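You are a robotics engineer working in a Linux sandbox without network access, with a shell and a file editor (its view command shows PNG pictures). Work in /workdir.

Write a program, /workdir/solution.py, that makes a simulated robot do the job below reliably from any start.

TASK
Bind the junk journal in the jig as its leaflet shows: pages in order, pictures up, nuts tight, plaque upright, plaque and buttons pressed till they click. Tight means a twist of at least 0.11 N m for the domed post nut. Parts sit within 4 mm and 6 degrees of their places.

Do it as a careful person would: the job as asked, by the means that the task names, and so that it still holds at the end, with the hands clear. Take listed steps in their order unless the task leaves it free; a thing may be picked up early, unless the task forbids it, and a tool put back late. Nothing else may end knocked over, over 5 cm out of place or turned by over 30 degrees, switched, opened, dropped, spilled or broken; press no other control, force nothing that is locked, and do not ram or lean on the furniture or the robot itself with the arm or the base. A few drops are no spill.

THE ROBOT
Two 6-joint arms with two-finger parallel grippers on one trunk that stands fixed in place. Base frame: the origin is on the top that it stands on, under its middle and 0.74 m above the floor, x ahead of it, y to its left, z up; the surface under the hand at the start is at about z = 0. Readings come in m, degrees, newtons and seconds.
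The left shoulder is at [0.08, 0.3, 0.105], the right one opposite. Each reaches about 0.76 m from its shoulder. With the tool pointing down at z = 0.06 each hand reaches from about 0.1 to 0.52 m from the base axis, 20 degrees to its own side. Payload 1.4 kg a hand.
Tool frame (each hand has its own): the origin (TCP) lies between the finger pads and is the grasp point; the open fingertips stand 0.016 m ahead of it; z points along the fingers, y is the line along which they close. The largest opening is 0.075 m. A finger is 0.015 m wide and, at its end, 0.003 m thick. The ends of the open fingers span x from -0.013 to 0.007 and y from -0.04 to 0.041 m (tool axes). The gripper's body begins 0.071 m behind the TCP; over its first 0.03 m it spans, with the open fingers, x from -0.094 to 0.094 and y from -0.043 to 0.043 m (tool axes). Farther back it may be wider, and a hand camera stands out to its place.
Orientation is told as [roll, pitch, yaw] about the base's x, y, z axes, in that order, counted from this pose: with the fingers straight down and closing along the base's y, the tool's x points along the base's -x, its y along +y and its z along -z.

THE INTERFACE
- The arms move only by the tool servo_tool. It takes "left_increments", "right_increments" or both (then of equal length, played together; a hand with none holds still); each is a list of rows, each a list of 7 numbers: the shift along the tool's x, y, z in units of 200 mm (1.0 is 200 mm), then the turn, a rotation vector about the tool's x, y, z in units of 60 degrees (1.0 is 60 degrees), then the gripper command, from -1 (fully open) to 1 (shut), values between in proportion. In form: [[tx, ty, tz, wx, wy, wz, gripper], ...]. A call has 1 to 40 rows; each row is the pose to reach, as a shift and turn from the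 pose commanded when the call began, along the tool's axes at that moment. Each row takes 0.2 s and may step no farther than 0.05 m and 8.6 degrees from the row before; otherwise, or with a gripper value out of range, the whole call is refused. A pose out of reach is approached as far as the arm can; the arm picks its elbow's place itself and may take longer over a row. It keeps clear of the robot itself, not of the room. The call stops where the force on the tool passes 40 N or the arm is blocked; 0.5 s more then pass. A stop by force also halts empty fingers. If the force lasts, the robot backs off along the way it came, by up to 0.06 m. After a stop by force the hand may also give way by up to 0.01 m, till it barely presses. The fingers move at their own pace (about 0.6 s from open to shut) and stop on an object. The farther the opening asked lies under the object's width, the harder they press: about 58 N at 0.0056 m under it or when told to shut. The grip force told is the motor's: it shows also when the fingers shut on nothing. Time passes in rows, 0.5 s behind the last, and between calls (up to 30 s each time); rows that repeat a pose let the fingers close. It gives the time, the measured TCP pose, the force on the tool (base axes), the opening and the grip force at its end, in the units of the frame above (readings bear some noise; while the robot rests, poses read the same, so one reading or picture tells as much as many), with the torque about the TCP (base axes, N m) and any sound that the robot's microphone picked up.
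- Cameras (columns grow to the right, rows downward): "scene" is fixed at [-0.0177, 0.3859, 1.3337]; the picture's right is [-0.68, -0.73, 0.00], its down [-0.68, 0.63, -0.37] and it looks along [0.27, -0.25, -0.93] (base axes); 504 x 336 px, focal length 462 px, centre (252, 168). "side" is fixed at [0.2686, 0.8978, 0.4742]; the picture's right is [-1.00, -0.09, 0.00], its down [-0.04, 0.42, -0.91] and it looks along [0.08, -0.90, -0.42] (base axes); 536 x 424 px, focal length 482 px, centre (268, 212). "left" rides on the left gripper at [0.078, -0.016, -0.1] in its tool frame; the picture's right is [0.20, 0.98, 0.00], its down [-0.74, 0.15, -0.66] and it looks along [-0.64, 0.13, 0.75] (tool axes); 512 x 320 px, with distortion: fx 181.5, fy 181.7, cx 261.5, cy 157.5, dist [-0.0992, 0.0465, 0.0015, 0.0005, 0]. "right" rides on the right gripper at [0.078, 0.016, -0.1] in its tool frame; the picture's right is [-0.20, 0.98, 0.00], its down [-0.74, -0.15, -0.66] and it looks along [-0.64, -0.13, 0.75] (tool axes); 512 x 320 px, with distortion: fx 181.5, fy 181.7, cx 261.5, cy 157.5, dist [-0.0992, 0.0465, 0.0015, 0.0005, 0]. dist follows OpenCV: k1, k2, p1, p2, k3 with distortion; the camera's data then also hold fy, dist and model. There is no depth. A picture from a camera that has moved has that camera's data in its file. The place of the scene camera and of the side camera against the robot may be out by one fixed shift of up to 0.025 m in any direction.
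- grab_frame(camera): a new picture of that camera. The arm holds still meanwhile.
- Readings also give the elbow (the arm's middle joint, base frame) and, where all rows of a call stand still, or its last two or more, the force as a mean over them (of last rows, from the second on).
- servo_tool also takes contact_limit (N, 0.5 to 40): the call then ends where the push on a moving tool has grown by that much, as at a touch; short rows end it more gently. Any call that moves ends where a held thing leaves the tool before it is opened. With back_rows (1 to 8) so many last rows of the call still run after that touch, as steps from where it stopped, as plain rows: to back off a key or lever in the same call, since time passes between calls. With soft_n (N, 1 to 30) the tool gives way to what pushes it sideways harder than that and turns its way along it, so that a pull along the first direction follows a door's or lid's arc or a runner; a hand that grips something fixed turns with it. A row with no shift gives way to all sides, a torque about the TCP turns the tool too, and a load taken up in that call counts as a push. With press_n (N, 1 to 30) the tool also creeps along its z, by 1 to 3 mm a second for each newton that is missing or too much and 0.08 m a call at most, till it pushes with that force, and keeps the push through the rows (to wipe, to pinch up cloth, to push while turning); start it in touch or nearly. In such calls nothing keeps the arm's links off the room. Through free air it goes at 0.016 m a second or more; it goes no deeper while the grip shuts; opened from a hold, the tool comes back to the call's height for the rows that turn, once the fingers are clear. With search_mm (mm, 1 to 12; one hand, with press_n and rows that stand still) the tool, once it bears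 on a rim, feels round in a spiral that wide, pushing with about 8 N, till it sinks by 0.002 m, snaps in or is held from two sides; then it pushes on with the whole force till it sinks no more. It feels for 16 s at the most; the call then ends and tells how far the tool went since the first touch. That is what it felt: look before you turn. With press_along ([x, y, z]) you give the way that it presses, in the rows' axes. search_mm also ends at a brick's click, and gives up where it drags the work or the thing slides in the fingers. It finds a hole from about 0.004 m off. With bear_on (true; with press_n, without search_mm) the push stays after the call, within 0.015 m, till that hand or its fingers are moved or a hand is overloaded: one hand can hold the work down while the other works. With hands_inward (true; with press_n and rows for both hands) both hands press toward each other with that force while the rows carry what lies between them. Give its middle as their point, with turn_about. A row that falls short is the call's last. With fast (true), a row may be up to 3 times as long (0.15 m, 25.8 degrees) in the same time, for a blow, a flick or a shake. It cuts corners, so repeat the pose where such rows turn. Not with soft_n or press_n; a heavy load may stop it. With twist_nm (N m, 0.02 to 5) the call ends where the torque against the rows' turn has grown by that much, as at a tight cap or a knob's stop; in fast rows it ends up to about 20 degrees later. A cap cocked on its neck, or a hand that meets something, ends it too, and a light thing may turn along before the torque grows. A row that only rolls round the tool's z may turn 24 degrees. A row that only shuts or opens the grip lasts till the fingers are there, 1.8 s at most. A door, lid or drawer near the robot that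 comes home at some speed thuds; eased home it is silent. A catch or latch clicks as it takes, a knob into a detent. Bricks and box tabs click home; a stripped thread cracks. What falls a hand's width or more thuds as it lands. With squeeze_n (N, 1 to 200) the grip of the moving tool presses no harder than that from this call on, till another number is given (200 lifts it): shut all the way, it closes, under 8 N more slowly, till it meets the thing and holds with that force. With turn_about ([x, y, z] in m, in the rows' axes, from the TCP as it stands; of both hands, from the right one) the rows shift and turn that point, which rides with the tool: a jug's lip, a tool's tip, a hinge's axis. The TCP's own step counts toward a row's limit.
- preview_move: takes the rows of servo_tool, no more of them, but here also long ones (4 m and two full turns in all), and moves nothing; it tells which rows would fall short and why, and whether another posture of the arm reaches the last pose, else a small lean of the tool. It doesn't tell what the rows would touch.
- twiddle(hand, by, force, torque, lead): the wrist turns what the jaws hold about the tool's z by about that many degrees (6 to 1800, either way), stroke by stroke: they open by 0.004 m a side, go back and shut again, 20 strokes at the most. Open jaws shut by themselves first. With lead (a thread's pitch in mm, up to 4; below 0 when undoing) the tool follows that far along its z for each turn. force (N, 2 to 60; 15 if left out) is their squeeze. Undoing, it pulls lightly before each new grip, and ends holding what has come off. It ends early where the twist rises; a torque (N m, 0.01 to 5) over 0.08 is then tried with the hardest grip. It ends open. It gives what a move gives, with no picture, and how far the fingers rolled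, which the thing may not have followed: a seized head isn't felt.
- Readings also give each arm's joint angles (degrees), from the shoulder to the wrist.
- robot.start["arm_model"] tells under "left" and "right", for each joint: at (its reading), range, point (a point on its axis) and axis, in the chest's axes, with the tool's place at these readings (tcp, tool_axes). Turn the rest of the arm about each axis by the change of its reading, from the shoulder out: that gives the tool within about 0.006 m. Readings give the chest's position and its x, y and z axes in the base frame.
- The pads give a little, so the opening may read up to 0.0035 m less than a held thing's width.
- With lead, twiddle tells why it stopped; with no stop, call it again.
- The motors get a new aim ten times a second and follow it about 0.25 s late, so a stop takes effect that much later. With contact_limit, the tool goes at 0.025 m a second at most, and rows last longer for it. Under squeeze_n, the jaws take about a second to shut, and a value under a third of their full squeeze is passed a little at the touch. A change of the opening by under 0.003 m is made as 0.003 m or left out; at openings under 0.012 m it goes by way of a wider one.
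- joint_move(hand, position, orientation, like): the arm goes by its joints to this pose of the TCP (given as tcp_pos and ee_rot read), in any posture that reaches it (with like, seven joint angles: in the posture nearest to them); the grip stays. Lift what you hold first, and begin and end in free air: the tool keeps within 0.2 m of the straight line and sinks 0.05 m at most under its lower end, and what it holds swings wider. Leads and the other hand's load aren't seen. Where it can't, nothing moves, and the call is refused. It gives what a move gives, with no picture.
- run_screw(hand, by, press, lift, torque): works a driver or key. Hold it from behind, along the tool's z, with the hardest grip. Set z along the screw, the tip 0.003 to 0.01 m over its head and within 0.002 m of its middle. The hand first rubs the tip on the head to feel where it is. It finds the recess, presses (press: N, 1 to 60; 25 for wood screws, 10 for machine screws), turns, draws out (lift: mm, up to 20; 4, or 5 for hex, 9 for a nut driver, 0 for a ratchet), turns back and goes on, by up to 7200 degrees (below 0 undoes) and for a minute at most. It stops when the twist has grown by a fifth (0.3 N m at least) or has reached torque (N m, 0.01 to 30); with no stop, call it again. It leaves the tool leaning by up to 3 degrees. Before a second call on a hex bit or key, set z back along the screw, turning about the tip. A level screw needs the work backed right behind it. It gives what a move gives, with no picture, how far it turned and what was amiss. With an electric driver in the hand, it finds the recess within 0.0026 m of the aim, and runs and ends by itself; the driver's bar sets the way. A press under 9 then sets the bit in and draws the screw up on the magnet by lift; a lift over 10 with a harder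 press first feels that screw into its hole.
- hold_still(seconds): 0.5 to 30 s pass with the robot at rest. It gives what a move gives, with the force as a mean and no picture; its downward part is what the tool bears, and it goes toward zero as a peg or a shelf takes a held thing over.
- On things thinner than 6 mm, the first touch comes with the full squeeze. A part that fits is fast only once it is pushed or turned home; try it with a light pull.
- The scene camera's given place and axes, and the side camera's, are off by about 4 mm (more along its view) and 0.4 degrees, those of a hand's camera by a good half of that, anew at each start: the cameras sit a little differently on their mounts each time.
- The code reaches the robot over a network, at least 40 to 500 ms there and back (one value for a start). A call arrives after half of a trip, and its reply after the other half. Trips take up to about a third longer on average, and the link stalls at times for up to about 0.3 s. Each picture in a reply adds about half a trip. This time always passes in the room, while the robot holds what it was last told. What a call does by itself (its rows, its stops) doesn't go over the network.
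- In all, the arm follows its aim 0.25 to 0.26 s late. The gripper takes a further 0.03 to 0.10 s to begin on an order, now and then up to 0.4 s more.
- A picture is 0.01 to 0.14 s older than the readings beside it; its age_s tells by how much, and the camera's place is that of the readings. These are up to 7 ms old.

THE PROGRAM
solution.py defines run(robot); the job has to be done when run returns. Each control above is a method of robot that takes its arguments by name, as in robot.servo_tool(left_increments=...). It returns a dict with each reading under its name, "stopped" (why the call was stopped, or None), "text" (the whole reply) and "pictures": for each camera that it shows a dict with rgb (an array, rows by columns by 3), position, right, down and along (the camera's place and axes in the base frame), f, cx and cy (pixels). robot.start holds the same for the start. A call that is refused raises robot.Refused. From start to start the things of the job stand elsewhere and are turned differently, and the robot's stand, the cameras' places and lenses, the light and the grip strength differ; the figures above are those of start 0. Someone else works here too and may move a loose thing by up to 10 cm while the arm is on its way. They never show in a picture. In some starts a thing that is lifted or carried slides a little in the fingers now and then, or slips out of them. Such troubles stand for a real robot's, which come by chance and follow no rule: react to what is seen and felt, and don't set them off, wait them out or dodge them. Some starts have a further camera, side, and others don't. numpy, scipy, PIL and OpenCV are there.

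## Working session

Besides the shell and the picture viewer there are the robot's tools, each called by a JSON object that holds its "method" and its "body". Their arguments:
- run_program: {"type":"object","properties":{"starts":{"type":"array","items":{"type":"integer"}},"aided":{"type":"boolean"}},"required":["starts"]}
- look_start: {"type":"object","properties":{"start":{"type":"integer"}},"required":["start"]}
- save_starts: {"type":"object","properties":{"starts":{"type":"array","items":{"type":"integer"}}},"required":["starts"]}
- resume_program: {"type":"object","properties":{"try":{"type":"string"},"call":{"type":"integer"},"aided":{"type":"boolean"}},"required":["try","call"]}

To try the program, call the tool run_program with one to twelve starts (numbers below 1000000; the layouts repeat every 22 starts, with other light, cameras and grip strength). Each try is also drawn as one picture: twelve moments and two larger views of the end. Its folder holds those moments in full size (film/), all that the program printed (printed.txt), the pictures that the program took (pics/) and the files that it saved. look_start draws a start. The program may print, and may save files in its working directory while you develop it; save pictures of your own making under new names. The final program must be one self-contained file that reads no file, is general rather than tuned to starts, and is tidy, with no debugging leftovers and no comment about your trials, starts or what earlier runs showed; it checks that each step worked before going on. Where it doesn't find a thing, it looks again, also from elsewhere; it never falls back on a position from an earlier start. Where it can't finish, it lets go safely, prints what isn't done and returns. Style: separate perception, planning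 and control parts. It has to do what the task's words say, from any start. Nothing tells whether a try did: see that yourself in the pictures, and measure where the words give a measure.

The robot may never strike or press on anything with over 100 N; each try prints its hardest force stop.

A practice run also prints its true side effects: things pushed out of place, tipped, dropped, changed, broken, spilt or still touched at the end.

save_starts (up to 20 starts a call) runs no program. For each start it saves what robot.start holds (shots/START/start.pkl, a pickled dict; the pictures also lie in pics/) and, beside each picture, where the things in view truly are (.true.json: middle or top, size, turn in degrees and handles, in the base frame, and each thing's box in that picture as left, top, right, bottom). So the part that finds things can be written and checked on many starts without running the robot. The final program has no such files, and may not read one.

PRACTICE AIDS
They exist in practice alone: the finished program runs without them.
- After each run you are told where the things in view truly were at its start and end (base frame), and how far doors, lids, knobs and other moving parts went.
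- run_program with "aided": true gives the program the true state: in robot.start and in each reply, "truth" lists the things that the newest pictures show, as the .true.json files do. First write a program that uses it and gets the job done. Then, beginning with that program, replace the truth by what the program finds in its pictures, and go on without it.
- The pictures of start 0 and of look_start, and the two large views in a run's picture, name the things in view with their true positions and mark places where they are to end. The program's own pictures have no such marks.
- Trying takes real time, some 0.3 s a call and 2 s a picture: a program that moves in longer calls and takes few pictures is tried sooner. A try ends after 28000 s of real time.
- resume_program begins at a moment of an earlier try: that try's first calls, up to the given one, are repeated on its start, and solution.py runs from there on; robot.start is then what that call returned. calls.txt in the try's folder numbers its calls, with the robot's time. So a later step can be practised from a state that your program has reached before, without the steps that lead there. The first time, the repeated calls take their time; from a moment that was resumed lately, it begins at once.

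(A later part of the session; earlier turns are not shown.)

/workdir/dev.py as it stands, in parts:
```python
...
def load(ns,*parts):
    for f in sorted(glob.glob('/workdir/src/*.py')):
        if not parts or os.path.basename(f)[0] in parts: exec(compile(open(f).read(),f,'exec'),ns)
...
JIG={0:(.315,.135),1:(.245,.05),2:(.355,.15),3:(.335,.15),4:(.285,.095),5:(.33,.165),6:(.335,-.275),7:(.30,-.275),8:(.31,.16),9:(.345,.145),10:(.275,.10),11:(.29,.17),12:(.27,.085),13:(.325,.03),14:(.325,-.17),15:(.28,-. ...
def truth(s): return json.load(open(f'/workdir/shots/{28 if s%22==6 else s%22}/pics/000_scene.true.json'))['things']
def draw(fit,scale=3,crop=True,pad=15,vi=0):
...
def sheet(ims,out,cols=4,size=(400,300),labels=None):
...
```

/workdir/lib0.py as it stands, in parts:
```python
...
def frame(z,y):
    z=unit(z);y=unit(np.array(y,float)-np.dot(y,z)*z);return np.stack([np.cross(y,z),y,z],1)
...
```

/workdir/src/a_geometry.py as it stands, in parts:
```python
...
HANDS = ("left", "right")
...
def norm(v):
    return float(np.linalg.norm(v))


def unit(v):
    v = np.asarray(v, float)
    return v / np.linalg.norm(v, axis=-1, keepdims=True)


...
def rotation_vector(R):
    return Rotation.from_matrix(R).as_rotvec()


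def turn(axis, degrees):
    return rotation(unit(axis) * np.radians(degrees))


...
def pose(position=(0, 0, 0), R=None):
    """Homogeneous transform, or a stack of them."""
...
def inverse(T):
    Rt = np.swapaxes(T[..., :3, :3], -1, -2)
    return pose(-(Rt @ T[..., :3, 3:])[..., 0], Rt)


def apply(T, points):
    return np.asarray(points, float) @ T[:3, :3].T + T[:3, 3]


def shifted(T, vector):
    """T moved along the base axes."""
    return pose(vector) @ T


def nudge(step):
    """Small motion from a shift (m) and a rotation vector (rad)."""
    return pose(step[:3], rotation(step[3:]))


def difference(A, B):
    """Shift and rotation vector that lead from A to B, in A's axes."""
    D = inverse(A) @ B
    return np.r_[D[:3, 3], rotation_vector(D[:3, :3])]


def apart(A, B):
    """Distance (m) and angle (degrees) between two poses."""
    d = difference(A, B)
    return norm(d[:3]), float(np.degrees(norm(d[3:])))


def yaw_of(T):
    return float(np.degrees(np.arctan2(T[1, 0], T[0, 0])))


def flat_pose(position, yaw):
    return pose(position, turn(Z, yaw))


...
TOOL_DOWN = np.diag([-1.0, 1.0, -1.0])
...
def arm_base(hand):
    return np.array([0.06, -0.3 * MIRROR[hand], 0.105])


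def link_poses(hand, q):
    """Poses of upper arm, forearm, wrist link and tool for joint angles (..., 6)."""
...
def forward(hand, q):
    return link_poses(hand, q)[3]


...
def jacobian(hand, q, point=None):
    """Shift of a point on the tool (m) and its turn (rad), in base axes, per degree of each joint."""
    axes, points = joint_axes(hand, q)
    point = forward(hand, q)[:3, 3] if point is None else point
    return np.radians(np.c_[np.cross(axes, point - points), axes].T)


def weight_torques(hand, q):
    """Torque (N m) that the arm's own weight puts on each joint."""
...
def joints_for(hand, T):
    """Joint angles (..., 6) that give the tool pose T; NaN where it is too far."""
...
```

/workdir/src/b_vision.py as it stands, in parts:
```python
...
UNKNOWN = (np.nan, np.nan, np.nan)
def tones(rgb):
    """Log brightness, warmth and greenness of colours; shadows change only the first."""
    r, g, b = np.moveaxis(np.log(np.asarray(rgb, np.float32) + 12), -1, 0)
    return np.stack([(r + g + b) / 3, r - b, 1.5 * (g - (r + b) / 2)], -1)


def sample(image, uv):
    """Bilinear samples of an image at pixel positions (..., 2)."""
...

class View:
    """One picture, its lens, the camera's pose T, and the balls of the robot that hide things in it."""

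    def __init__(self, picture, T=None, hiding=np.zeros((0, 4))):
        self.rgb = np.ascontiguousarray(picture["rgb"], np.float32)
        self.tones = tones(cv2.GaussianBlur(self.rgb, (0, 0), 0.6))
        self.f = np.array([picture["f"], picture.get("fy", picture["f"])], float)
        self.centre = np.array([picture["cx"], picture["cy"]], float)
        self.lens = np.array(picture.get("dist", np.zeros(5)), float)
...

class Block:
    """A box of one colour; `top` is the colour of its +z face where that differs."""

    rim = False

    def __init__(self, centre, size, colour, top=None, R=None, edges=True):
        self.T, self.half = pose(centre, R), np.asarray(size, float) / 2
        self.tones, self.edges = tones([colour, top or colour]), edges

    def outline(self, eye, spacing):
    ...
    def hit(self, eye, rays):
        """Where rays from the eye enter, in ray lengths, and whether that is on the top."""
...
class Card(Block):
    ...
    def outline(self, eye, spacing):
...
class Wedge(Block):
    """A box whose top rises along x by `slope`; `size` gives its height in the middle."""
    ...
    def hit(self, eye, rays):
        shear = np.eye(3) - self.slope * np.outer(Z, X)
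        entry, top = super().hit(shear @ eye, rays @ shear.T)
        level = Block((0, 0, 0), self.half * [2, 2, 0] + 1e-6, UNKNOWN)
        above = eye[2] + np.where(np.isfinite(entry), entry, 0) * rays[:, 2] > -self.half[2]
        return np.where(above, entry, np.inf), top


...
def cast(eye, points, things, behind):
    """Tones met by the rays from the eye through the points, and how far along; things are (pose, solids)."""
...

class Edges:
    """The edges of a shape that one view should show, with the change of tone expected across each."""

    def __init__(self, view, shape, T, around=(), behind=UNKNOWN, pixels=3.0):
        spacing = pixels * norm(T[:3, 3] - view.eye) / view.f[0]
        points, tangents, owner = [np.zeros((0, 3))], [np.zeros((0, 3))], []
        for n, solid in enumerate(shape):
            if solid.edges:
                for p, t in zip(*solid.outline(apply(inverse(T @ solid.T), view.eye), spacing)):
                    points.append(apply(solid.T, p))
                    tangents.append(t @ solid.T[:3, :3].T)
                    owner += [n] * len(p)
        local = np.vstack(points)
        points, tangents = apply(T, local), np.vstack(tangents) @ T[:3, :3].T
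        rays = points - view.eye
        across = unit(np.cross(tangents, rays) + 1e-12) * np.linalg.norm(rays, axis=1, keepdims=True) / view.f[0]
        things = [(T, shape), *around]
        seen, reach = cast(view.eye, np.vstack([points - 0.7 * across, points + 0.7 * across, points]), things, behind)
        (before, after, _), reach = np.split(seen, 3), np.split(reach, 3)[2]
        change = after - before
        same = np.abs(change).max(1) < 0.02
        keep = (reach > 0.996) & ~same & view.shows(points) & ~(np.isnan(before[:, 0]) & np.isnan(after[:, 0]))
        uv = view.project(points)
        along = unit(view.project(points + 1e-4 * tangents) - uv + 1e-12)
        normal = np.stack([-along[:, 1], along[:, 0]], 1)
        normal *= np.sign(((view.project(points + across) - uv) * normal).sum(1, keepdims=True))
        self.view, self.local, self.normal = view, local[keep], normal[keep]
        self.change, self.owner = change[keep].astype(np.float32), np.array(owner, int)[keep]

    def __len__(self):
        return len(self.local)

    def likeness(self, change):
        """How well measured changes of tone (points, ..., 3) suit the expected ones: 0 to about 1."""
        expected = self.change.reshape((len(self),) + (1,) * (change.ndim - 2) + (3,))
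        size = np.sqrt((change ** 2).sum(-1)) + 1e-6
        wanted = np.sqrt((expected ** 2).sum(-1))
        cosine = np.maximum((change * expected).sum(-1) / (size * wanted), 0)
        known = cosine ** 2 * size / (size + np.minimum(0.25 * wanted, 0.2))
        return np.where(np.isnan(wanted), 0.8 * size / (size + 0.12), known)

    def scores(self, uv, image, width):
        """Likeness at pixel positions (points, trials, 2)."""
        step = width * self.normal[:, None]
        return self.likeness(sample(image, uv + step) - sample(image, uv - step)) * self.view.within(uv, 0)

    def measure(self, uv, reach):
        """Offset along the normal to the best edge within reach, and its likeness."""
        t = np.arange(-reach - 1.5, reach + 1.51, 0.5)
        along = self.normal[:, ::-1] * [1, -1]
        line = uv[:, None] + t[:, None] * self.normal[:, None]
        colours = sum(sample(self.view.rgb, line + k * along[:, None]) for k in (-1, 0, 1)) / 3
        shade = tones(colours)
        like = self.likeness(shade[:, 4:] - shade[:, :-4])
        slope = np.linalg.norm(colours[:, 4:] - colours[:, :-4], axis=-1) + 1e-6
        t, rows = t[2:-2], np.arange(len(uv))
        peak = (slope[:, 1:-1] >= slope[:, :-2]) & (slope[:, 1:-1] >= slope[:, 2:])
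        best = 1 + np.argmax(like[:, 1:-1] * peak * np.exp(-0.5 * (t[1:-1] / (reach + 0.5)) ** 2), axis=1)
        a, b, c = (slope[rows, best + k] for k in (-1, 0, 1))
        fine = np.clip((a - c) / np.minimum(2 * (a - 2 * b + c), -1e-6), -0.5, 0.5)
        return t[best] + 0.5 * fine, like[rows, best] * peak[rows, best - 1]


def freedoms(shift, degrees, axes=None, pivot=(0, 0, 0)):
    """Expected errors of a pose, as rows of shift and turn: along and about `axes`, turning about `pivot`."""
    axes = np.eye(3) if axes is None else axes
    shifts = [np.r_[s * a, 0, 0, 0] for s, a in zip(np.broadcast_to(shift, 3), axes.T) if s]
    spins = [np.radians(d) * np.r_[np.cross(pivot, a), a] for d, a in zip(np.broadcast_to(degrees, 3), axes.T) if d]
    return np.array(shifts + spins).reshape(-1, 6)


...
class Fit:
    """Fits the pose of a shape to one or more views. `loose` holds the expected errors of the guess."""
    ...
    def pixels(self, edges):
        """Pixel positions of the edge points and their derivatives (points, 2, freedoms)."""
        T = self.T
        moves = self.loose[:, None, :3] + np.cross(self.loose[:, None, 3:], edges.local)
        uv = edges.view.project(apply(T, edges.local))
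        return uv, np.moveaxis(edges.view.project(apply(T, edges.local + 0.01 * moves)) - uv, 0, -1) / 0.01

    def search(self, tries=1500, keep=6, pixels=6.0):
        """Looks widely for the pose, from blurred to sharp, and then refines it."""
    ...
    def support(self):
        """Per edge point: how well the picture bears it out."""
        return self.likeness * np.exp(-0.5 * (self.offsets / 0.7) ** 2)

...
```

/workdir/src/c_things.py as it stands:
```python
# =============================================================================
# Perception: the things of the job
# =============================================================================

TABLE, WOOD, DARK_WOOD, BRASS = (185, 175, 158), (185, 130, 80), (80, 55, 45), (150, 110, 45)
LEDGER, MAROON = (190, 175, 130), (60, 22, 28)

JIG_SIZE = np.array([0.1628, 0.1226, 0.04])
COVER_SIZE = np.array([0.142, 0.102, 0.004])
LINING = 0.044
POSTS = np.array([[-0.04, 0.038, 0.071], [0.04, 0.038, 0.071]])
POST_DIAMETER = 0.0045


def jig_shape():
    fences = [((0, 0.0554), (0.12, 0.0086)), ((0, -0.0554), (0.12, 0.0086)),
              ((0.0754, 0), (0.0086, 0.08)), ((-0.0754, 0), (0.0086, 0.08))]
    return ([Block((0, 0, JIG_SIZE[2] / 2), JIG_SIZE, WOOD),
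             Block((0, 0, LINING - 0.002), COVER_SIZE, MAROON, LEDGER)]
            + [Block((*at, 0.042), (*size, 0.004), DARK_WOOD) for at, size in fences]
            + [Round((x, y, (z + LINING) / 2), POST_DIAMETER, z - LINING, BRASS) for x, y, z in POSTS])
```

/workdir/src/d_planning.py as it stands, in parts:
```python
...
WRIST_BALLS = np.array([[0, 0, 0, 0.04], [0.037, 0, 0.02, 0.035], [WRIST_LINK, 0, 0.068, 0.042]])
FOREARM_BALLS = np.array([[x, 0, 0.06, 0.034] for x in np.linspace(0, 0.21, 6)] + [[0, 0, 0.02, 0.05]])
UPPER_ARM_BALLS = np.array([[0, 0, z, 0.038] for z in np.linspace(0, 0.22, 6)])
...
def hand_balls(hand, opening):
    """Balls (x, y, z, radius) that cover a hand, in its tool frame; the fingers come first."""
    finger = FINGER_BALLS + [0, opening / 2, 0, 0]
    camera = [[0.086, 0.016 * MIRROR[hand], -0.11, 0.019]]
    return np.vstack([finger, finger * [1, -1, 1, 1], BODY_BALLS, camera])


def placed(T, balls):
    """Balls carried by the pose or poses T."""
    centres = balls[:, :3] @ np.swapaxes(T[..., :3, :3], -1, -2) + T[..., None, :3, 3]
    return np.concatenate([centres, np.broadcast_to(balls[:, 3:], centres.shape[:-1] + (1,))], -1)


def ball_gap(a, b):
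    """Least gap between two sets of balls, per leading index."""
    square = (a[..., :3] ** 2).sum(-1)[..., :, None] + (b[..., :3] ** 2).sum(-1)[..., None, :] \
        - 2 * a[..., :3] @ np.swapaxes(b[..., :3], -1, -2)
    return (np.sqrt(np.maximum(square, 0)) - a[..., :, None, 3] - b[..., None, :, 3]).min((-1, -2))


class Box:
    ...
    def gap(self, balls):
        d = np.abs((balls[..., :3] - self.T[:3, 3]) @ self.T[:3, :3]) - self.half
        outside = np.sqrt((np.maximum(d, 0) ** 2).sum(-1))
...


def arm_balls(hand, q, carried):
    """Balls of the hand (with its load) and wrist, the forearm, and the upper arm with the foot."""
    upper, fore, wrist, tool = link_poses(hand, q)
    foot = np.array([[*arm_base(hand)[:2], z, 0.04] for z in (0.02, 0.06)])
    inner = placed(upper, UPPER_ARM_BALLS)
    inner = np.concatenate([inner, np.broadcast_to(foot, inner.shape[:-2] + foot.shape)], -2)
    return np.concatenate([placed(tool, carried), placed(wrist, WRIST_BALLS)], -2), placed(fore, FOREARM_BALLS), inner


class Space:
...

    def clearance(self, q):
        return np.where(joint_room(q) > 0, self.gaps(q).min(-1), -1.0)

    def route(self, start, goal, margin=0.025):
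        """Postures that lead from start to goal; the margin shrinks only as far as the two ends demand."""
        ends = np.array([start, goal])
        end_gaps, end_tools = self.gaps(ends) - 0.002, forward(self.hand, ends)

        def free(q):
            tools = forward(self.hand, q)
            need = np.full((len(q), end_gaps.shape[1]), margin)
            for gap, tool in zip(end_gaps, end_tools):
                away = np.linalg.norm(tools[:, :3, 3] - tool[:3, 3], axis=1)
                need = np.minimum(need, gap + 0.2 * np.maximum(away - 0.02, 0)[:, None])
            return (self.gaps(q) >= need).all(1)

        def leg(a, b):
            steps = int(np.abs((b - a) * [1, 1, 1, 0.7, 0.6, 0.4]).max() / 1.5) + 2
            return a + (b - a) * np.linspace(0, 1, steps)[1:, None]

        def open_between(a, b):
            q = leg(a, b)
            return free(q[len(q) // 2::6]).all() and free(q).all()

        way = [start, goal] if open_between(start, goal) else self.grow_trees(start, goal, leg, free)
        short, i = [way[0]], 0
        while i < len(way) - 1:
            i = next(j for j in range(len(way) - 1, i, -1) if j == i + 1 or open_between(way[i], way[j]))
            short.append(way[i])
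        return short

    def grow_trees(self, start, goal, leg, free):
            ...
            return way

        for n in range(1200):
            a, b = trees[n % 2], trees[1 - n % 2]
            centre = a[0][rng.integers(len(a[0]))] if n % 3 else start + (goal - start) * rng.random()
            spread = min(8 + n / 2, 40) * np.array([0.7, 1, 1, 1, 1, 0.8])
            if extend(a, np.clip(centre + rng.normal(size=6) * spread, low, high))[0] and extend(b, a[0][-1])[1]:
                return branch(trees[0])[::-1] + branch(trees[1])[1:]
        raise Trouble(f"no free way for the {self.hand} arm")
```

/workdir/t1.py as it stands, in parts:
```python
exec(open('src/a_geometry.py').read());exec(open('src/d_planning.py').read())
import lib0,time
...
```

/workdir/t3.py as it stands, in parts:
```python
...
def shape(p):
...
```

```bash
cd /workdir && python - <<'E'
s=open('src/b_vision.py').read()
a=s.index('class View:');b=s.index('class Block:')
s=s[:a]+'''def told_pose(picture):
    axes = np.stack([picture["right"], picture["down"], picture["along"]], 1)
    return pose(picture["position"], Rotation.from_matrix(axes).as_matrix())


class View:
    """One picture, its lens, the camera's pose T, and how far off the robot's own parts hide things in it."""

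    def __init__(self, picture, T, robot_balls):
        self.rgb = np.ascontiguousarray(picture["rgb"], np.float32)
        self.tones = tones(cv2.GaussianBlur(self.rgb, (0, 0), 0.6))
        self.f = np.array([picture["f"], picture.get("fy", picture["f"])], float)
        self.centre = np.array([picture["cx"], picture["cy"]], float)
        self.lens = np.array(picture.get("dist", np.zeros(5)), float)
        self.size = np.array(self.rgb.shape[1::-1])
        self.T = T
        u, v = np.meshgrid(*(np.arange(1, n + 2, 3) for n in self.size))
        along = self.rays(np.stack([u, v], -1)) @ (robot_balls[:, :3] - self.eye).T
        inside = robot_balls[:, 3] ** 2 - ((robot_balls[:, :3] - self.eye) ** 2).sum(1) + along ** 2
        entry = along - np.sqrt(np.maximum(inside, 0))
        self.robot_depth = np.where((inside > 0) & (entry > 0.012), entry, 9.0).min(1).reshape(u.shape)

    @property
    def eye(self):
        return self.T[:3, 3]

    def project(self, points):
        d = (np.asarray(points, float) - self.eye) @ self.T[:3, :3]
        depth = np.maximum(d[..., 2], 1e-3)
        x, y = np.clip(d[..., 0] / depth, -3, 3), np.clip(d[..., 1] / depth, -3, 3)
        k1, k2, p1, p2, k3 = self.lens
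        r2 = x * x + y * y
        gain = 1 + r2 * (k1 + r2 * (k2 + r2 * k3))
        return np.stack([x * gain + 2 * p1 * x * y + p2 * (r2 + 2 * x * x),
                         y * gain + p1 * (r2 + 2 * y * y) + 2 * p2 * x * y], -1) * self.f + self.centre

    def rays(self, uv):
        K = np.array([[self.f[0], 0, self.centre[0]], [0, self.f[1], self.centre[1]], [0, 0, 1]])
        xy = cv2.undistortPointsIter(np.asarray(uv, float).reshape(-1, 1, 2), K, self.lens, None, None,
                                     (cv2.TERM_CRITERIA_COUNT, 20, 0))[:, 0]
        return unit(np.c_[xy, np.ones(len(xy))] @ self.T[:3, :3].T)

    def on_level(self, uv, height):
        rays = self.rays(uv)
        return self.eye + rays * ((height - self.eye[2]) / rays[:, 2])[:, None]

    def open_at(self, uv, distance, border=3):
        """Whether something that far off would be seen at these pixels."""
        cell = np.clip(uv, 0, self.size - 1).astype(int) // 3
        within = ((uv >= border) & (uv <= self.size - 1 - border)).all(-1)
        return within & (self.robot_depth[cell[..., 1], cell[..., 0]] > distance + 0.004)

    def shows(self, points, border=3):
        return self.open_at(self.project(points), np.linalg.norm(points - self.eye, axis=-1), border)

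    def plan(self, T, half, step):
        """The picture as seen square on to the x-y plane of T: rows along x, columns along y."""
        x, y = (np.arange(-round(h / step), round(h / step) + 1) * step for h in half)
        points = apply(T, np.stack(np.broadcast_arrays(x[:, None], y[None], 0.0), -1))
        return sample(self.rgb, self.project(points)), self.shows(points, 1), points


'''+s[b:]
s=s.replace('''        level = Block((0, 0, 0), self.half * [2, 2, 0] + 1e-6, UNKNOWN)
        above = eye[2] + np.where(np.isfinite(entry), entry, 0) * rays[:, 2] > -self.half[2]
''','''        above = eye[2] + np.where(np.isfinite(entry), entry, 0) * rays[:, 2] > -self.half[2]
''').replace('''        shear = np.eye(3) - self.slope * np.outer(Z, X)
        entry, top = super().hit(shear @ eye, rays @ shear.T)
''','''        shear = np.eye(3) - self.slope * np.outer(Z, X)
        deep = Block((0, 0, 0), 2 * self.half + Z, UNKNOWN)
        entry, top = deep.hit(shear @ eye + Z / 2, rays @ shear.T)
''')
a=s.index('class Edges:');b=s.index('def freedoms(')
s=s[:a]+'''class Edges:
    """The edges of a shape that one view should show, with the change of tone expected across each."""

    def __init__(self, view, shape, T, around=(), behind=UNKNOWN, pixels=3.0, hidden_too=False):
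        spacing = pixels * norm(T[:3, 3] - view.eye) / view.f[0]
        points, tangents, owner, rim = [np.zeros((0, 3))], [np.zeros((0, 3))], [], []
        for n, solid in enumerate(shape):
            if solid.edges:
                for p, t in zip(*solid.outline(apply(inverse(T @ solid.T), view.eye), spacing)):
                    points.append(apply(solid.T, p))
                    tangents.append(t @ solid.T[:3, :3].T)
                    owner += [n] * len(p)
                    rim += [solid.rim and p[0, 2] == 0] * len(p)
        local, rim = np.vstack(points), np.array(rim, bool)
        points, tangents = apply(T, local), np.vstack(tangents) @ T[:3, :3].T
        rays = points - view.eye
        distance = np.linalg.norm(rays, axis=1)
        across = unit(np.cross(tangents, rays) + 1e-12) * distance[:, None] / view.f[0]
        side = np.where(rim, 1.5, 0.7)[:, None] * across
        seen, reach = cast(view.eye, np.vstack([points - side, points + side, points]), [(T, shape), *around], behind)
        (before, after, _), reach = np.split(seen, 3), np.split(reach, 3)[2]
        change = after - before
        plain = (np.abs(change).max(1) < 0.02) | (np.isnan(before[:, 0]) & np.isnan(after[:, 0]))
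        keep = (reach > np.where(rim, 0.98, 0.996)) & (rim | ~plain) & (hidden_too | view.shows(points))
        uv = view.project(points)
        along = unit(view.project(points + 1e-4 * tangents) - uv + 1e-12)
        normal = np.stack([-along[:, 1], along[:, 0]], 1)
        normal *= np.sign(((view.project(points + across) - uv) * normal).sum(1, keepdims=True))
        self.view, self.local, self.normal, self.rim = view, local[keep], normal[keep], rim[keep]
        self.change = np.where(plain[:, None], 0, change)[keep].astype(np.float32)
        self.owner, self.distance = np.array(owner, int)[keep], distance[keep]

    def __len__(self):
        return len(self.local)

    def likeness(self, change):
        """How well measured changes of tone (points, trials, 3) suit the expected ones: 0 to about 1."""
        expected = self.change[:, None]
        size = np.sqrt((change ** 2).sum(-1)) + 1e-6
        wanted = np.sqrt((expected ** 2).sum(-1)) + 1e-6
        cosine = np.maximum((change * expected).sum(-1) / (size * wanted), 0)
        known = cosine ** 2 * size / (size + np.minimum(0.25 * wanted, 0.2))
        return np.where(np.isnan(wanted), 0.8 * size / (size + 0.12), known)

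    def rim_likeness(self, before, middle, after):
        """The same for a light line, from the brightness on it and on its two sides."""
        rise = np.maximum(middle - np.maximum(before, after), 0) * self.rim[:, None]
        return rise / (rise + 0.07)

    def scores(self, uv, image, width):
        """Likeness at pixel positions (points, trials, 2); hidden ones count as middling."""
        step = width * self.normal[:, None]
        like = self.likeness(sample(image, uv + step) - sample(image, uv - step))
        if self.rim.any():
            like = np.maximum(like, self.rim_likeness(*(sample(image, uv + k * step)[..., 0] for k in (-1.5, 0, 1.5))))
        return np.where(self.view.open_at(uv, self.distance[:, None], 0), like, 0.15)

    def measure(self, uv, reach):
        """Offset along the normal to the best edge within reach, and its likeness."""
        t = np.arange(-reach - 2.5, reach + 2.51, 0.5)
        along = self.normal[:, ::-1] * [1, -1]
        line = uv[:, None] + t[:, None] * self.normal[:, None]
        colours = sum(sample(self.view.rgb, line + k * along[:, None]) for k in (-1, 0, 1)) / 3
        shade, t = tones(colours), t[4:-4]
        step = best_peak(t, np.linalg.norm(colours[:, 6:-2] - colours[:, 2:-6], axis=-1),
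                         self.likeness(shade[:, 6:-2] - shade[:, 2:-6]))
        light = shade[..., 0]
        line = best_peak(t, colours[:, 4:-4].sum(-1), self.rim_likeness(light[:, :-8], light[:, 4:-4], light[:, 8:]))
        return np.where(line[1] > 0.6 * step[1], [line[0], np.maximum(line[1], step[1])], step)


def best_peak(t, strength, likeness):
    """Per row: place and likeness of the peak of strength that suits best, near ones preferred."""
    peak = (strength[:, 1:-1] >= strength[:, :-2]) & (strength[:, 1:-1] >= strength[:, 2:])
    best = 1 + np.argmax(likeness[:, 1:-1] * peak * np.exp(-0.5 * (t[1:-1] / t[-1]) ** 2), axis=1)
    rows = np.arange(len(strength))
    a, b, c = (strength[rows, best + k] for k in (-1, 0, 1))
    fine = np.clip((a - c) / np.minimum(2 * (a - 2 * b + c), -1e-6), -0.5, 0.5)
    return t[best] + 0.5 * fine, likeness[rows, best] * peak[rows, best - 1]


'''+s[b:]
s+='''

def scan(view, shape, area, yaws, behind, count=4, pixels=6.0):
    """The likeliest places of a shape that stands on the table within area ((x0, x1), (y0, y1))."""
    tile, found = 0.15, []
    image = cv2.GaussianBlur(view.tones, (0, 0), 1.0)
    for x, y, yaw in itertools.product(*(np.arange(low + tile / 2, high + tile / 2, tile) for low, high in area), yaws):
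        T = flat_pose((x, y, 0), yaw)
        if (T[:3, 3] - view.eye) @ view.T[:3, 2] < 0.1 or np.abs(view.project(T[:3, 3]) / view.size - 0.5).max() > 0.7:
            continue
        edges = Edges(view, shape, T, behind=behind, pixels=pixels, hidden_too=True)
        steps = np.arange(-tile / 2, tile / 2, max(2.2 * norm(T[:3, 3] - view.eye) / view.f[0], 0.005))
        shifts = np.array([(a, b, 0) for a in steps for b in steps])
        score = edges.scores(view.project(apply(T, edges.local)[:, None] + shifts), image, 2.0).mean(0)
        found += [(score[k], shifted(T, shifts[k])) for k in np.argsort(-score)[:3]]
    places = []
    for _, T in sorted(found, key=lambda item: -item[0]):
        if len(places) < count and all(apart(T, seen)[0] > 0.018 for seen in places):
            places.append(T)
    return places
'''
open('src/b_vision.py','w').write(s)
s=open('src/a_geometry.py').read()
open('src/a_geometry.py','w').write("import itertools\n\n"+s)
E
cat >> src/c_things.py <<'E'


PAGE_SIZE = np.array([0.136, 0.096, 0.001])
SHEETS = {"ledger": LEDGER, "green": (30, 95, 55), "yellow": (200, 170, 45), "blue": (70, 85, 120),
          "purple": (75, 40, 125), "pink": (205, 140, 160), "red": (135, 25, 30), "cover": (75, 24, 34)}
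SLOTS = ["ledger"] * 4 + ["green", "yellow", "blue", "purple", "pink", "red", "cover"]
SLOT_PITCH, SLOT_RISE, LEAN = 0.0254, 0.004, 6.0


def sheet_size(name):
    return COVER_SIZE if name == "cover" else PAGE_SIZE


def sheet_solid(name, T=np.eye(4), shade=1.0):
    """A page or the front cover: x runs to its top, y to its holes, z out of its picture."""
    kind = Block if name == "cover" else Card
    return kind(T[:3, 3], sheet_size(name), tuple(shade * c for c in SHEETS[name]), R=T[:3, :3])


def slot_pose(slot, lean=LEAN):
    """Where a sheet stands in the rack's frame."""
    foot = pose(((slot - 5) * SLOT_PITCH, 0, 0.006 + slot * SLOT_RISE), turn(Y, lean - 90))
    return foot @ pose(X * sheet_size(SLOTS[slot])[0] / 2)


def rack_shape(leans, p=(0.0, 0.145, 0.058, 0.044)):
    """The rack with the sheets that are left in it; `leans` maps their slots to their lean."""
    wedge = Wedge((p[0], 0, p[3] / 2), (2 * p[1], 2 * p[2], p[3]), SLOT_RISE / SLOT_PITCH, (85, 52, 38))
    return [wedge] + [sheet_solid(SLOTS[slot], slot_pose(slot, lean), 0.7) for slot, lean in leans.items()]
E
cat > t9.py <<'E'
import dev,pickle;dev.load(globals())
out=pickle.load(open('/tmp/poses.pkl','rb'));ims=[];lab=[]
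s=0;L=pickle.load(open(f'runs/006_start{s}/log.pkl','rb'));J=pose([*dev.JIG[s],0]);Jt=pose([.3204,.1446,0])
R=pose([.363,-.116,0])
for i in (6,18,27,21,24,36,39,7):
    h,q,c,T,told,m=out[s,i];T=Jt@inverse(J)@T
    v=View(L[i]['pic'],T,placed(T@inverse(told)@forward(h,q),hand_balls(h,0)[:-1]))
    f=Fit([v],rack_shape(dict.fromkeys(range(11),6)),R,freedoms([.004,.004,.001],[.2,.2,1]),behind=TABLE).search()
    print(i,f.match,difference(R,f.T)*[1e3,1e3,1e3,57,57,57]);ims.append(dev.draw(f,4));lab.append(i)
dev.sheet(ims[:6],'v/a.png',3,(620,520),lab)
E
python t9.py
```

```text
6 0.6263966135195466 [-0.2648  4.1592  0.9401 -0.0534 -0.0308  0.3986]
18 0.668044007617726 [0.3841 4.7113 1.258  0.0337 0.2181 0.592 ]
27 0.5887408391700951 [-0.5047  4.3764  0.9441 -0.062  -0.0057  0.4515]
21 0.5618529545225965 [ 0.2907  4.0709 -0.4777  0.0252  0.0248  0.3278]
24 0.6083997148378069 [-3.1687  5.6651 -0.4881  0.3181 -0.0658  0.0136]
36 0.6336475686005605 [-2.2241  5.4284 -0.6987  0.2089  0.007   0.271 ]
39 0.5149154153248089 [-1.0894  5.317  -0.2292  0.0008  0.0134  0.4612]
7 0.0 [0. 0. 0. 0. 0. 0.]
```

View /workdir/v/a.png

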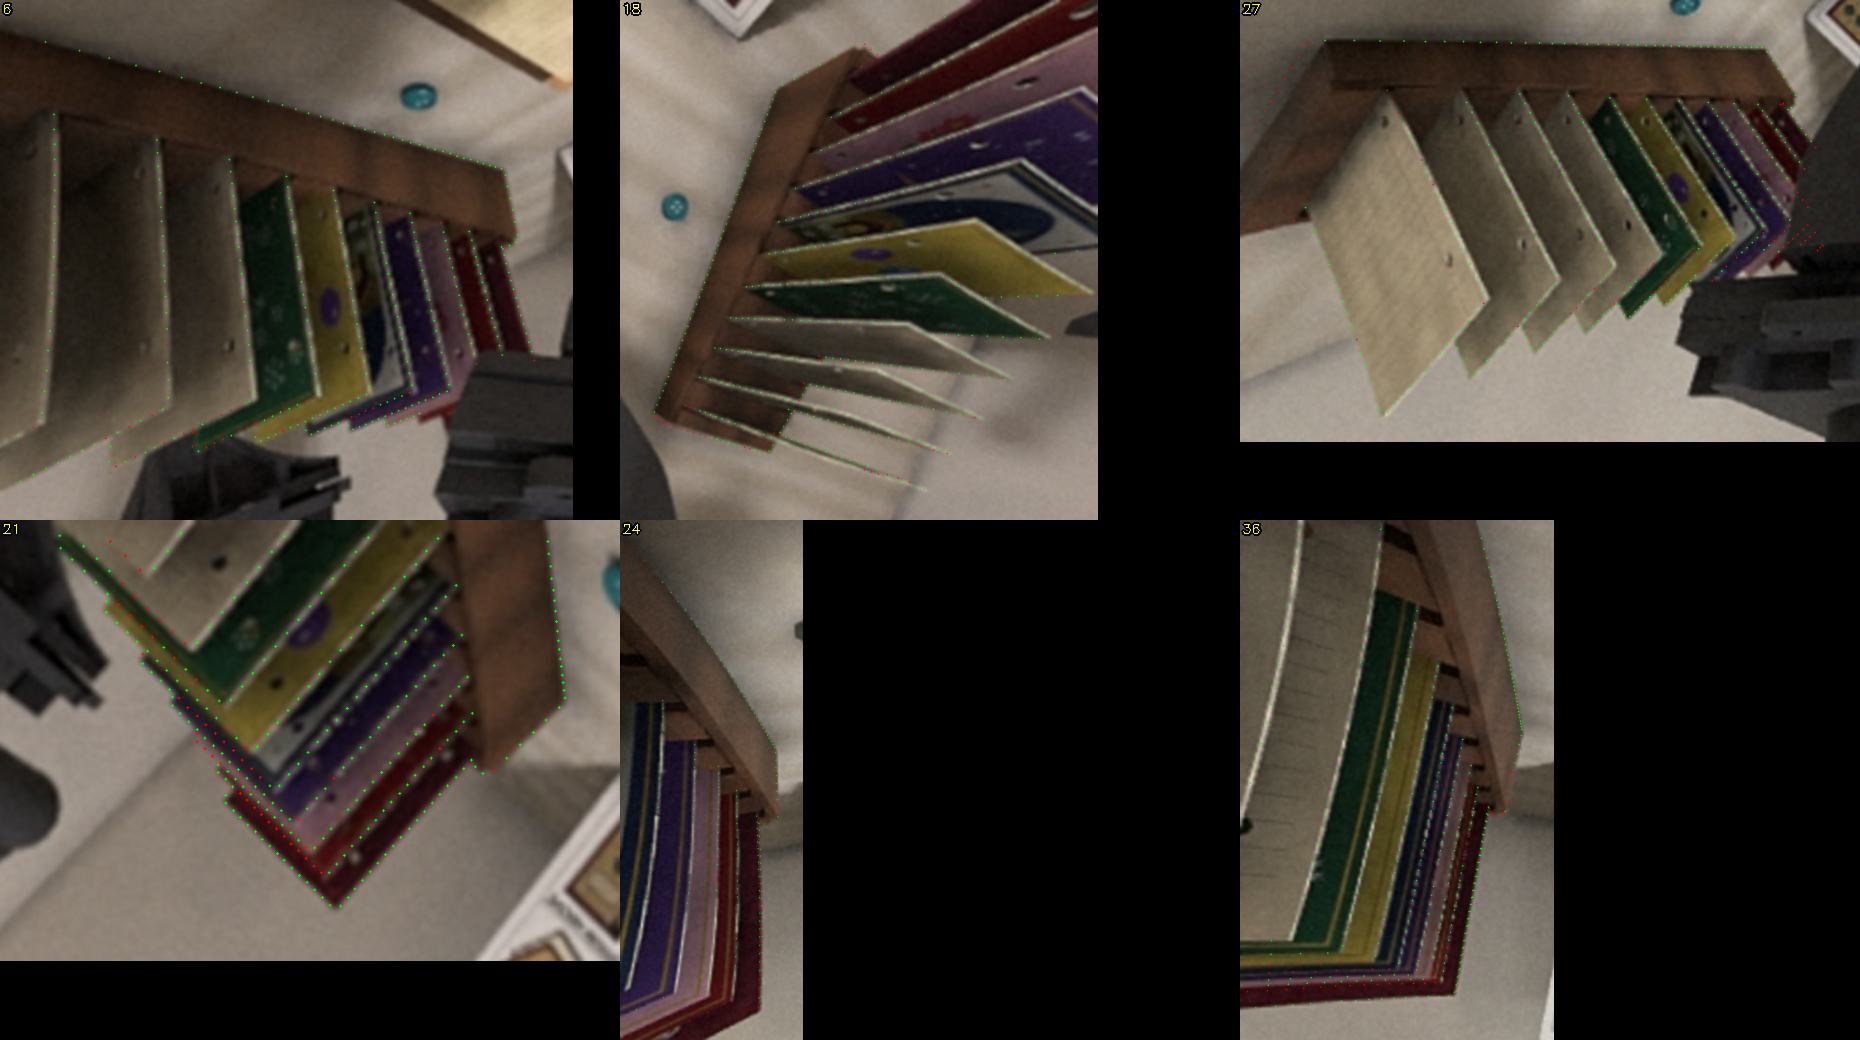

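```bash
cd /workdir && cat > t9.py <<'E'
import dev,pickle;dev.load(globals())
out=pickle.load(open('/tmp/poses.pkl','rb'));V=[];A=dict.fromkeys(range(11),6)
for s,Jt in((0,(.320,.140)),(7,(.3214,-.2596))):
  L=pickle.load(open(f'runs/006_start{s}/log.pkl','rb'));J=pose([*dev.JIG[s],0]);P=sorted([t for t in dev.truth(s) if 'page' in t['name']],key=lambda t:t['centre'][2])
  R=flat_pose([*P[5]['centre'][:2],0],P[5]['yaw']+90)@pose([-.007,0,0])
  for i in range(44):
    h,q,c,T,told,m=out[s,i];T=pose([*Jt,0])@inverse(J)@T
    v=View(L[i]['pic'],T,placed(T@inverse(told)@forward(h,q),hand_balls(h,0)[:-1]))
    if v.shows(apply(R,[[0,0,.05]]))[0]:
        f=Fit([v],rack_shape(A)[1:],R,freedoms([.003,.003,.001],[.2,.2,1]),around=[(R,rack_shape({}))],behind=TABLE).search(500)
        if f.match>.5: V.append((v,f.T))
print(len(V));p=np.array([0,.145,.058,.044])
def sc(p):
    t=0
    for v,T in V:
        e=Edges(v,rack_shape({},p),T,[(T,rack_shape(A)[1:])],TABLE)
        if len(e): o,l=e.measure(v.project(apply(T,e.local)),2);t+=(l*np.exp(-.5*(o/.8)**2)).sum()/(len(e)+10)
    return t/len(V)
for it in range(3):
    for d in([.5,.5,0,0],[-.5,.5,0,0],[0,0,1,0],[0,0,0,1]):
        c=[p+np.array(d)*k*.001*(2-it*.7) for k in(-2,-1,0,1,2)];r=[sc(x) for x in c];p=c[np.argmax(r)]
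    print(p,max(r))
E
python t9.py
```

```text
28
[0.    0.143 0.058 0.046] 0.5182864857903017
[0.0007 0.1423 0.058  0.0447] 0.5204461250997489
[0.0007 0.1429 0.058  0.0447] 0.530053317229342
```

```bash
cd /workdir && python - <<'E'
s=open('src/c_things.py').read()
s=s.replace("def rack_shape(leans, p=(0.0, 0.145, 0.058, 0.044)):","def rack_shape(leans):")
s=s.replace("Wedge((p[0], 0, p[3] / 2), (2 * p[1], 2 * p[2], p[3]), SLOT_RISE / SLOT_PITCH, (85, 52, 38))","Wedge((0, 0, RACK_SIZE[2] / 2), RACK_SIZE, SLOT_RISE / SLOT_PITCH, (85, 52, 38))")
s=s.replace("SLOT_PITCH, SLOT_RISE, LEAN = 0.0254, 0.004, 6.0","SLOT_PITCH, SLOT_RISE, LEAN = 0.0254, 0.004, 6.0\nRACK_SIZE = np.array([0.286, 0.116, 0.045])")
open('src/c_things.py','w').write(s)
s=open('src/a_geometry.py').read()
s+='''

def joints_read(hand, reply):
    """Joint angles from a reply, made finer with the tool's pose as it reads."""
    q = np.delete(np.array(reply[hand + "_joint angles"], float), 2)
    T = forward(hand, q)
    R = Rotation.from_euler("xyz", reply[hand + "_ee_rot"], degrees=True).as_matrix() @ TOOL_DOWN
    weights = np.repeat([1000, 57.3], 3)
    error = weights * np.r_[reply[hand + "_tcp_pos"] - T[:3, 3], rotation_vector(R @ T[:3, :3].T)]
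    A = weights[:, None] * jacobian(hand, q)
    return q + np.linalg.solve(A.T @ A + np.eye(6), A.T @ error)


class ArmModel:
    """How an arm truly stands at its readings, learnt from the places where its camera is found to be."""

    DOUBT = np.array([[0.012, 0.012, 0.004, 0.007, 0.017, 0.009],  # pose of the arm's foot
                      [1.0, 0.6, 0.6, 2.0, 1.5, 2.0],  # zero of each joint
                      [0.0, 0.05, 0.12, 0.3, 0.2, 0.2],  # give per N m
                      [0.0, 0.15, 0.1, 0.15, 0.15, 0.15],  # play that the weight takes up
                      [0.003, 0.003, 0.003, 0.006, 0.006, 0.006]])  # seat of the camera

    def __init__(self, hand, told_mount):
        self.hand, self.told_mount, self.sightings = hand, told_mount, []
        self.use(np.zeros(self.DOUBT.size))

    def use(self, x):
        self.x = x
        foot, self.zero, self.give, self.play, seat = x.reshape(self.DOUBT.shape) * self.DOUBT
        self.foot = pose(arm_base(self.hand)) @ nudge(foot) @ pose(-arm_base(self.hand))
        self.mount = self.told_mount @ nudge(seat)

    def bend(self, q):
        torques = weight_torques(self.hand, q)
        return self.zero + self.give * torques + self.play * np.tanh(torques / 0.05)

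    def links(self, q):
        return [self.foot @ T for T in link_poses(self.hand, q + self.bend(q))]

    def tool(self, q):
        return self.links(q)[3]

    def joints(self, T):
        """The readings at which the tool truly stands at T."""
        true = joints_for(self.hand, inverse(self.foot) @ T)
        return true - self.bend(true - self.zero)

    def learn(self, q, camera, landmark):
        """Takes in that at readings q the camera stood so, as measured on a landmark with the given pose."""
        self.sightings.append((q, inverse(camera) @ landmark, inverse(landmark)))
        readings, seen, back = (np.array(part) for part in zip(*self.sightings))

        def misses(x):
            self.use(x)
            D = back @ self.tool(readings) @ self.mount @ seen
            miss = np.c_[D[:, :3, 3] / 0.0007, rotation_vector(D[:, :3, :3]) / 0.005].ravel()
            return np.r_[miss / (1 + (miss / 2) ** 2) ** 0.25, x]

        self.use(least_squares(misses, self.x, method="lm", xtol=1e-4, ftol=1e-5).x)
'''
open('src/a_geometry.py','w').write(s)
s=open('src/d_planning.py').read()
a=s.index('def arm_balls(');b=s.index('    def clearance(')
s=s[:a]+'''def arm_balls(model, q, carried):
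    """Balls of the hand (with its load) and wrist, of the forearm, and of the upper arm with the foot."""
    upper, fore, wrist, tool = model.links(q)
    foot = placed(model.foot, np.array([[*arm_base(model.hand)[:2], z, 0.04] for z in (0.02, 0.06)]))
    inner = placed(upper, UPPER_ARM_BALLS)
    inner = np.concatenate([inner, np.broadcast_to(foot, inner.shape[:-2] + foot.shape)], -2)
    return np.concatenate([placed(tool, carried), placed(wrist, WRIST_BALLS)], -2), placed(fore, FOREARM_BALLS), inner


class Space:
    """The room in which one arm moves: boxes, the other arm, and the arm itself."""

    def __init__(self, model, carried, boxes, other_balls=None):
        self.model, self.carried, self.boxes, self.other_balls = model, carried, boxes, other_balls

    def gaps(self, q):
        """Clearance (m) to each obstacle for postures q (n, 6), as an array (n, obstacles)."""
        outer, fore, inner = arm_balls(self.model, np.nan_to_num(q), self.carried)
        moving = np.concatenate([outer, fore, inner[..., 2:len(UPPER_ARM_BALLS), :]], -2)
        gaps = [box.gap(moving) for box in self.boxes]
        gaps.append(ball_gap(outer, inner))
        gaps.append(ball_gap(outer[..., :len(self.carried), :], fore[..., :-3, :]))
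        if self.other_balls is not None:
            gaps.append(ball_gap(moving, self.other_balls))
        return np.stack(gaps, -1)

'''+s[b:]
s=s.replace("forward(self.hand, ends)","self.model.tool(ends)").replace("forward(self.hand, q)","self.model.tool(q)").replace("{self.hand} arm","{self.model.hand} arm")
open('src/d_planning.py','w').write(s)
E
cat > t10.py <<'E'
import dev,pickle,time;dev.load(globals())
ims=[];lab=[];out={}
for s in list(range(6))+list(range(7,22))+[28]:
    st=pickle.load(open(f'shots/{s}/start.pkl','rb'));t=time.time()
    B=np.vstack([np.vstack(arm_balls(ArmModel(h,np.eye(4)),joints_read(h,st),hand_balls(h,.075))) for h in HANDS])
    v=View(st['pictures']['scene'],told_pose(st['pictures']['scene']),B)
    F=[Fit([v],jig_shape(),T,freedoms([.006,.006,0],[0,0,2]),behind=TABLE).search(300) for T in scan(v,jig_shape(),((.15,.45),(-.36,.24)),[0],TABLE,pixels=3)]
    F.sort(key=lambda f:-f.support.sum());f=F[0];t1=time.time();J=f.T[:3,3];A=dict.fromkeys(range(11),6)
    G=[Fit([v],rack_shape(A),T,freedoms([.008,.008,.003],[0,0,4]),behind=TABLE).search(300) for T in scan(v,rack_shape(A),((J[0]-.1,J[0]+.19),(J[1]-.3,J[1]-.16)),range(-30,31,6),TABLE)]
    G.sort(key=lambda f:-f.support.sum());g=G[0]
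    P=sorted([t for t in dev.truth(s) if 'page' in t['name']],key=lambda t:t['centre'][2]);R=flat_pose([*P[5]['centre'][:2],0],P[5]['yaw']+90)@pose([-.007,0,0])
    print(s,J[:2].round(3),[f'{x.match:.2f}/{len(x.support)}' for x in F[:2]],[f'{x.match:.2f}/{len(x.support)}' for x in G[:2]],(g.T-R)[:2,3].round(3),round(yaw_of(g.T)-yaw_of(R),1),'rel',(g.T[:2,3]-J[:2]).round(3),round(t1-t,1),round(time.time()-t1,1))
    v.T=pose(R[:3,3]-g.T[:3,3])@v.T;out[s]=J+R[:3,3]-g.T[:3,3]
    im,ok,_=v.plan(pose([out[s][0]+.05,out[s][1]+.05,0]),(.35,.7),.003);ims.append(im[::-1,::-1,::-1].astype(np.uint8));lab.append(s)
pickle.dump(out,open('/tmp/jigs.pkl','wb'));dev.sheet(ims,'v/a.png',4,(467,235),lab)
E
python t10.py
```

```text
0 [0.308 0.139] ['0.54/324', '0.54/325'] ['0.61/418', '0.61/418'] [-0.016 -0.001] 0.0 rel [ 0.039 -0.256] 0.5 0.8
1 [0.231 0.05 ] ['0.40/365', '0.17/328'] ['0.29/518', '0.29/517'] [0.016 0.008] -0.7 rel [ 0.126 -0.258] 0.6 1.2
2 [0.341 0.145] ['0.50/329', '0.30/321'] ['0.48/424', '0.47/424'] [ 0.021 -0.001] 0.3 rel [-0.003 -0.279] 0.6 1.1
3 [0.33  0.149] ['0.55/399', '0.26/396'] ['0.64/620', '0.64/620'] [0.008 0.008] -0.1 rel [-0.009 -0.288] 0.8 1.3
4 [0.28  0.092] ['0.47/339', '0.21/313'] ['0.36/491', '0.36/491'] [ 0.008 -0.003] -0.9 rel [ 0.054 -0.252] 0.5 0.9
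5 [0.327 0.165] ['0.54/387', '0.27/389'] ['0.62/608', '0.62/608'] [0.006 0.022] 0.7 rel [-0.03 -0.26] 0.8 1.3
7 [ 0.305 -0.269] ['0.53/320', '0.18/366'] ['0.51/551', '0.50/550'] [-0.012 -0.011] -0.2 rel [-0.006 -0.235] 0.6 1.2
8 [0.312 0.152] ['0.42/362', '0.22/384'] ['0.36/737', '0.23/731'] [-0.01   0.004] -1.1 rel [ 0.004 -0.243] 0.8 1.8
9 [0.338 0.147] ['0.45/388', '0.21/394'] ['0.33/540', '0.32/540'] [0.021 0.002] -0.0 rel [ 0.017 -0.234] 0.8 1.4
10 [0.27  0.094] ['0.46/337', '0.46/337'] ['0.45/429', '0.45/429'] [-0.001 -0.001] 0.1 rel [ 0.033 -0.181] 0.6 1.0
11 [0.283 0.159] ['0.44/279', '0.20/275'] ['0.44/487', '0.44/487'] [0.012 0.014] -0.2 rel [ 0.023 -0.274] 0.4 0.8
12 [0.267 0.092] ['0.50/333', '0.20/328'] ['0.53/531', '0.52/531'] [-0.003 -0.   ] 0.8 rel [ 0.042 -0.24 ] 0.6 1.2
13 [0.318 0.028] ['0.40/321', '0.19/289'] ['0.39/462', '0.39/462'] [-0.004 -0.015] -0.4 rel [-0.059 -0.205] 0.5 0.8
14 [ 0.319 -0.163] ['0.56/373', '0.56/373'] ['0.66/542', '0.65/542'] [-0.004 -0.003] 0.2 rel [ 0.014 -0.264] 0.8 1.3
15 [ 0.321 -0.248] ['0.43/384', '0.40/368'] ['0.49/423', '0.47/422'] [-0.003  0.007] 0.3 rel [ 0.014 -0.257] 0.6 1.0
16 [0.335 0.053] ['0.44/320', '0.15/343'] ['0.42/534', '0.42/534'] [0.012 0.013] -0.5 rel [-0.022 -0.193] 0.6 1.1
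17 [0.311 0.144] ['0.53/360', '0.25/294'] ['0.55/501', '0.54/501'] [-0.013  0.002] 0.5 rel [-0.034 -0.285] 0.5 0.9
18 [0.335 0.142] ['0.55/335', '0.25/344'] ['0.56/441', '0.56/441'] [0.014 0.   ] 0.7 rel [-0.027 -0.245] 0.5 0.8
19 [0.327 0.049] ['0.41/364', '0.19/337'] ['0.51/547', '0.50/533'] [0.004 0.007] 0.6 rel [-0.025 -0.21 ] 0.7 1.2
20 [0.27  0.087] ['0.45/384', '0.20/317'] ['0.66/556', '0.65/555'] [-0.    -0.004] 1.0 rel [ 0.041 -0.252] 0.7 1.2
21 [0.337 0.143] ['0.40/383', '0.23/360'] ['0.33/718', '0.33/719'] [ 0.015 -0.003] -0.9 rel [-0.063 -0.282] 0.8 1.7
28 [ 0.331 -0.271] ['0.54/387', '0.25/390'] ['0.56/401', '0.56/403'] [ 0.008 -0.013] 0.1 rel [-0.071 -0.286] 0.6 0.9
```

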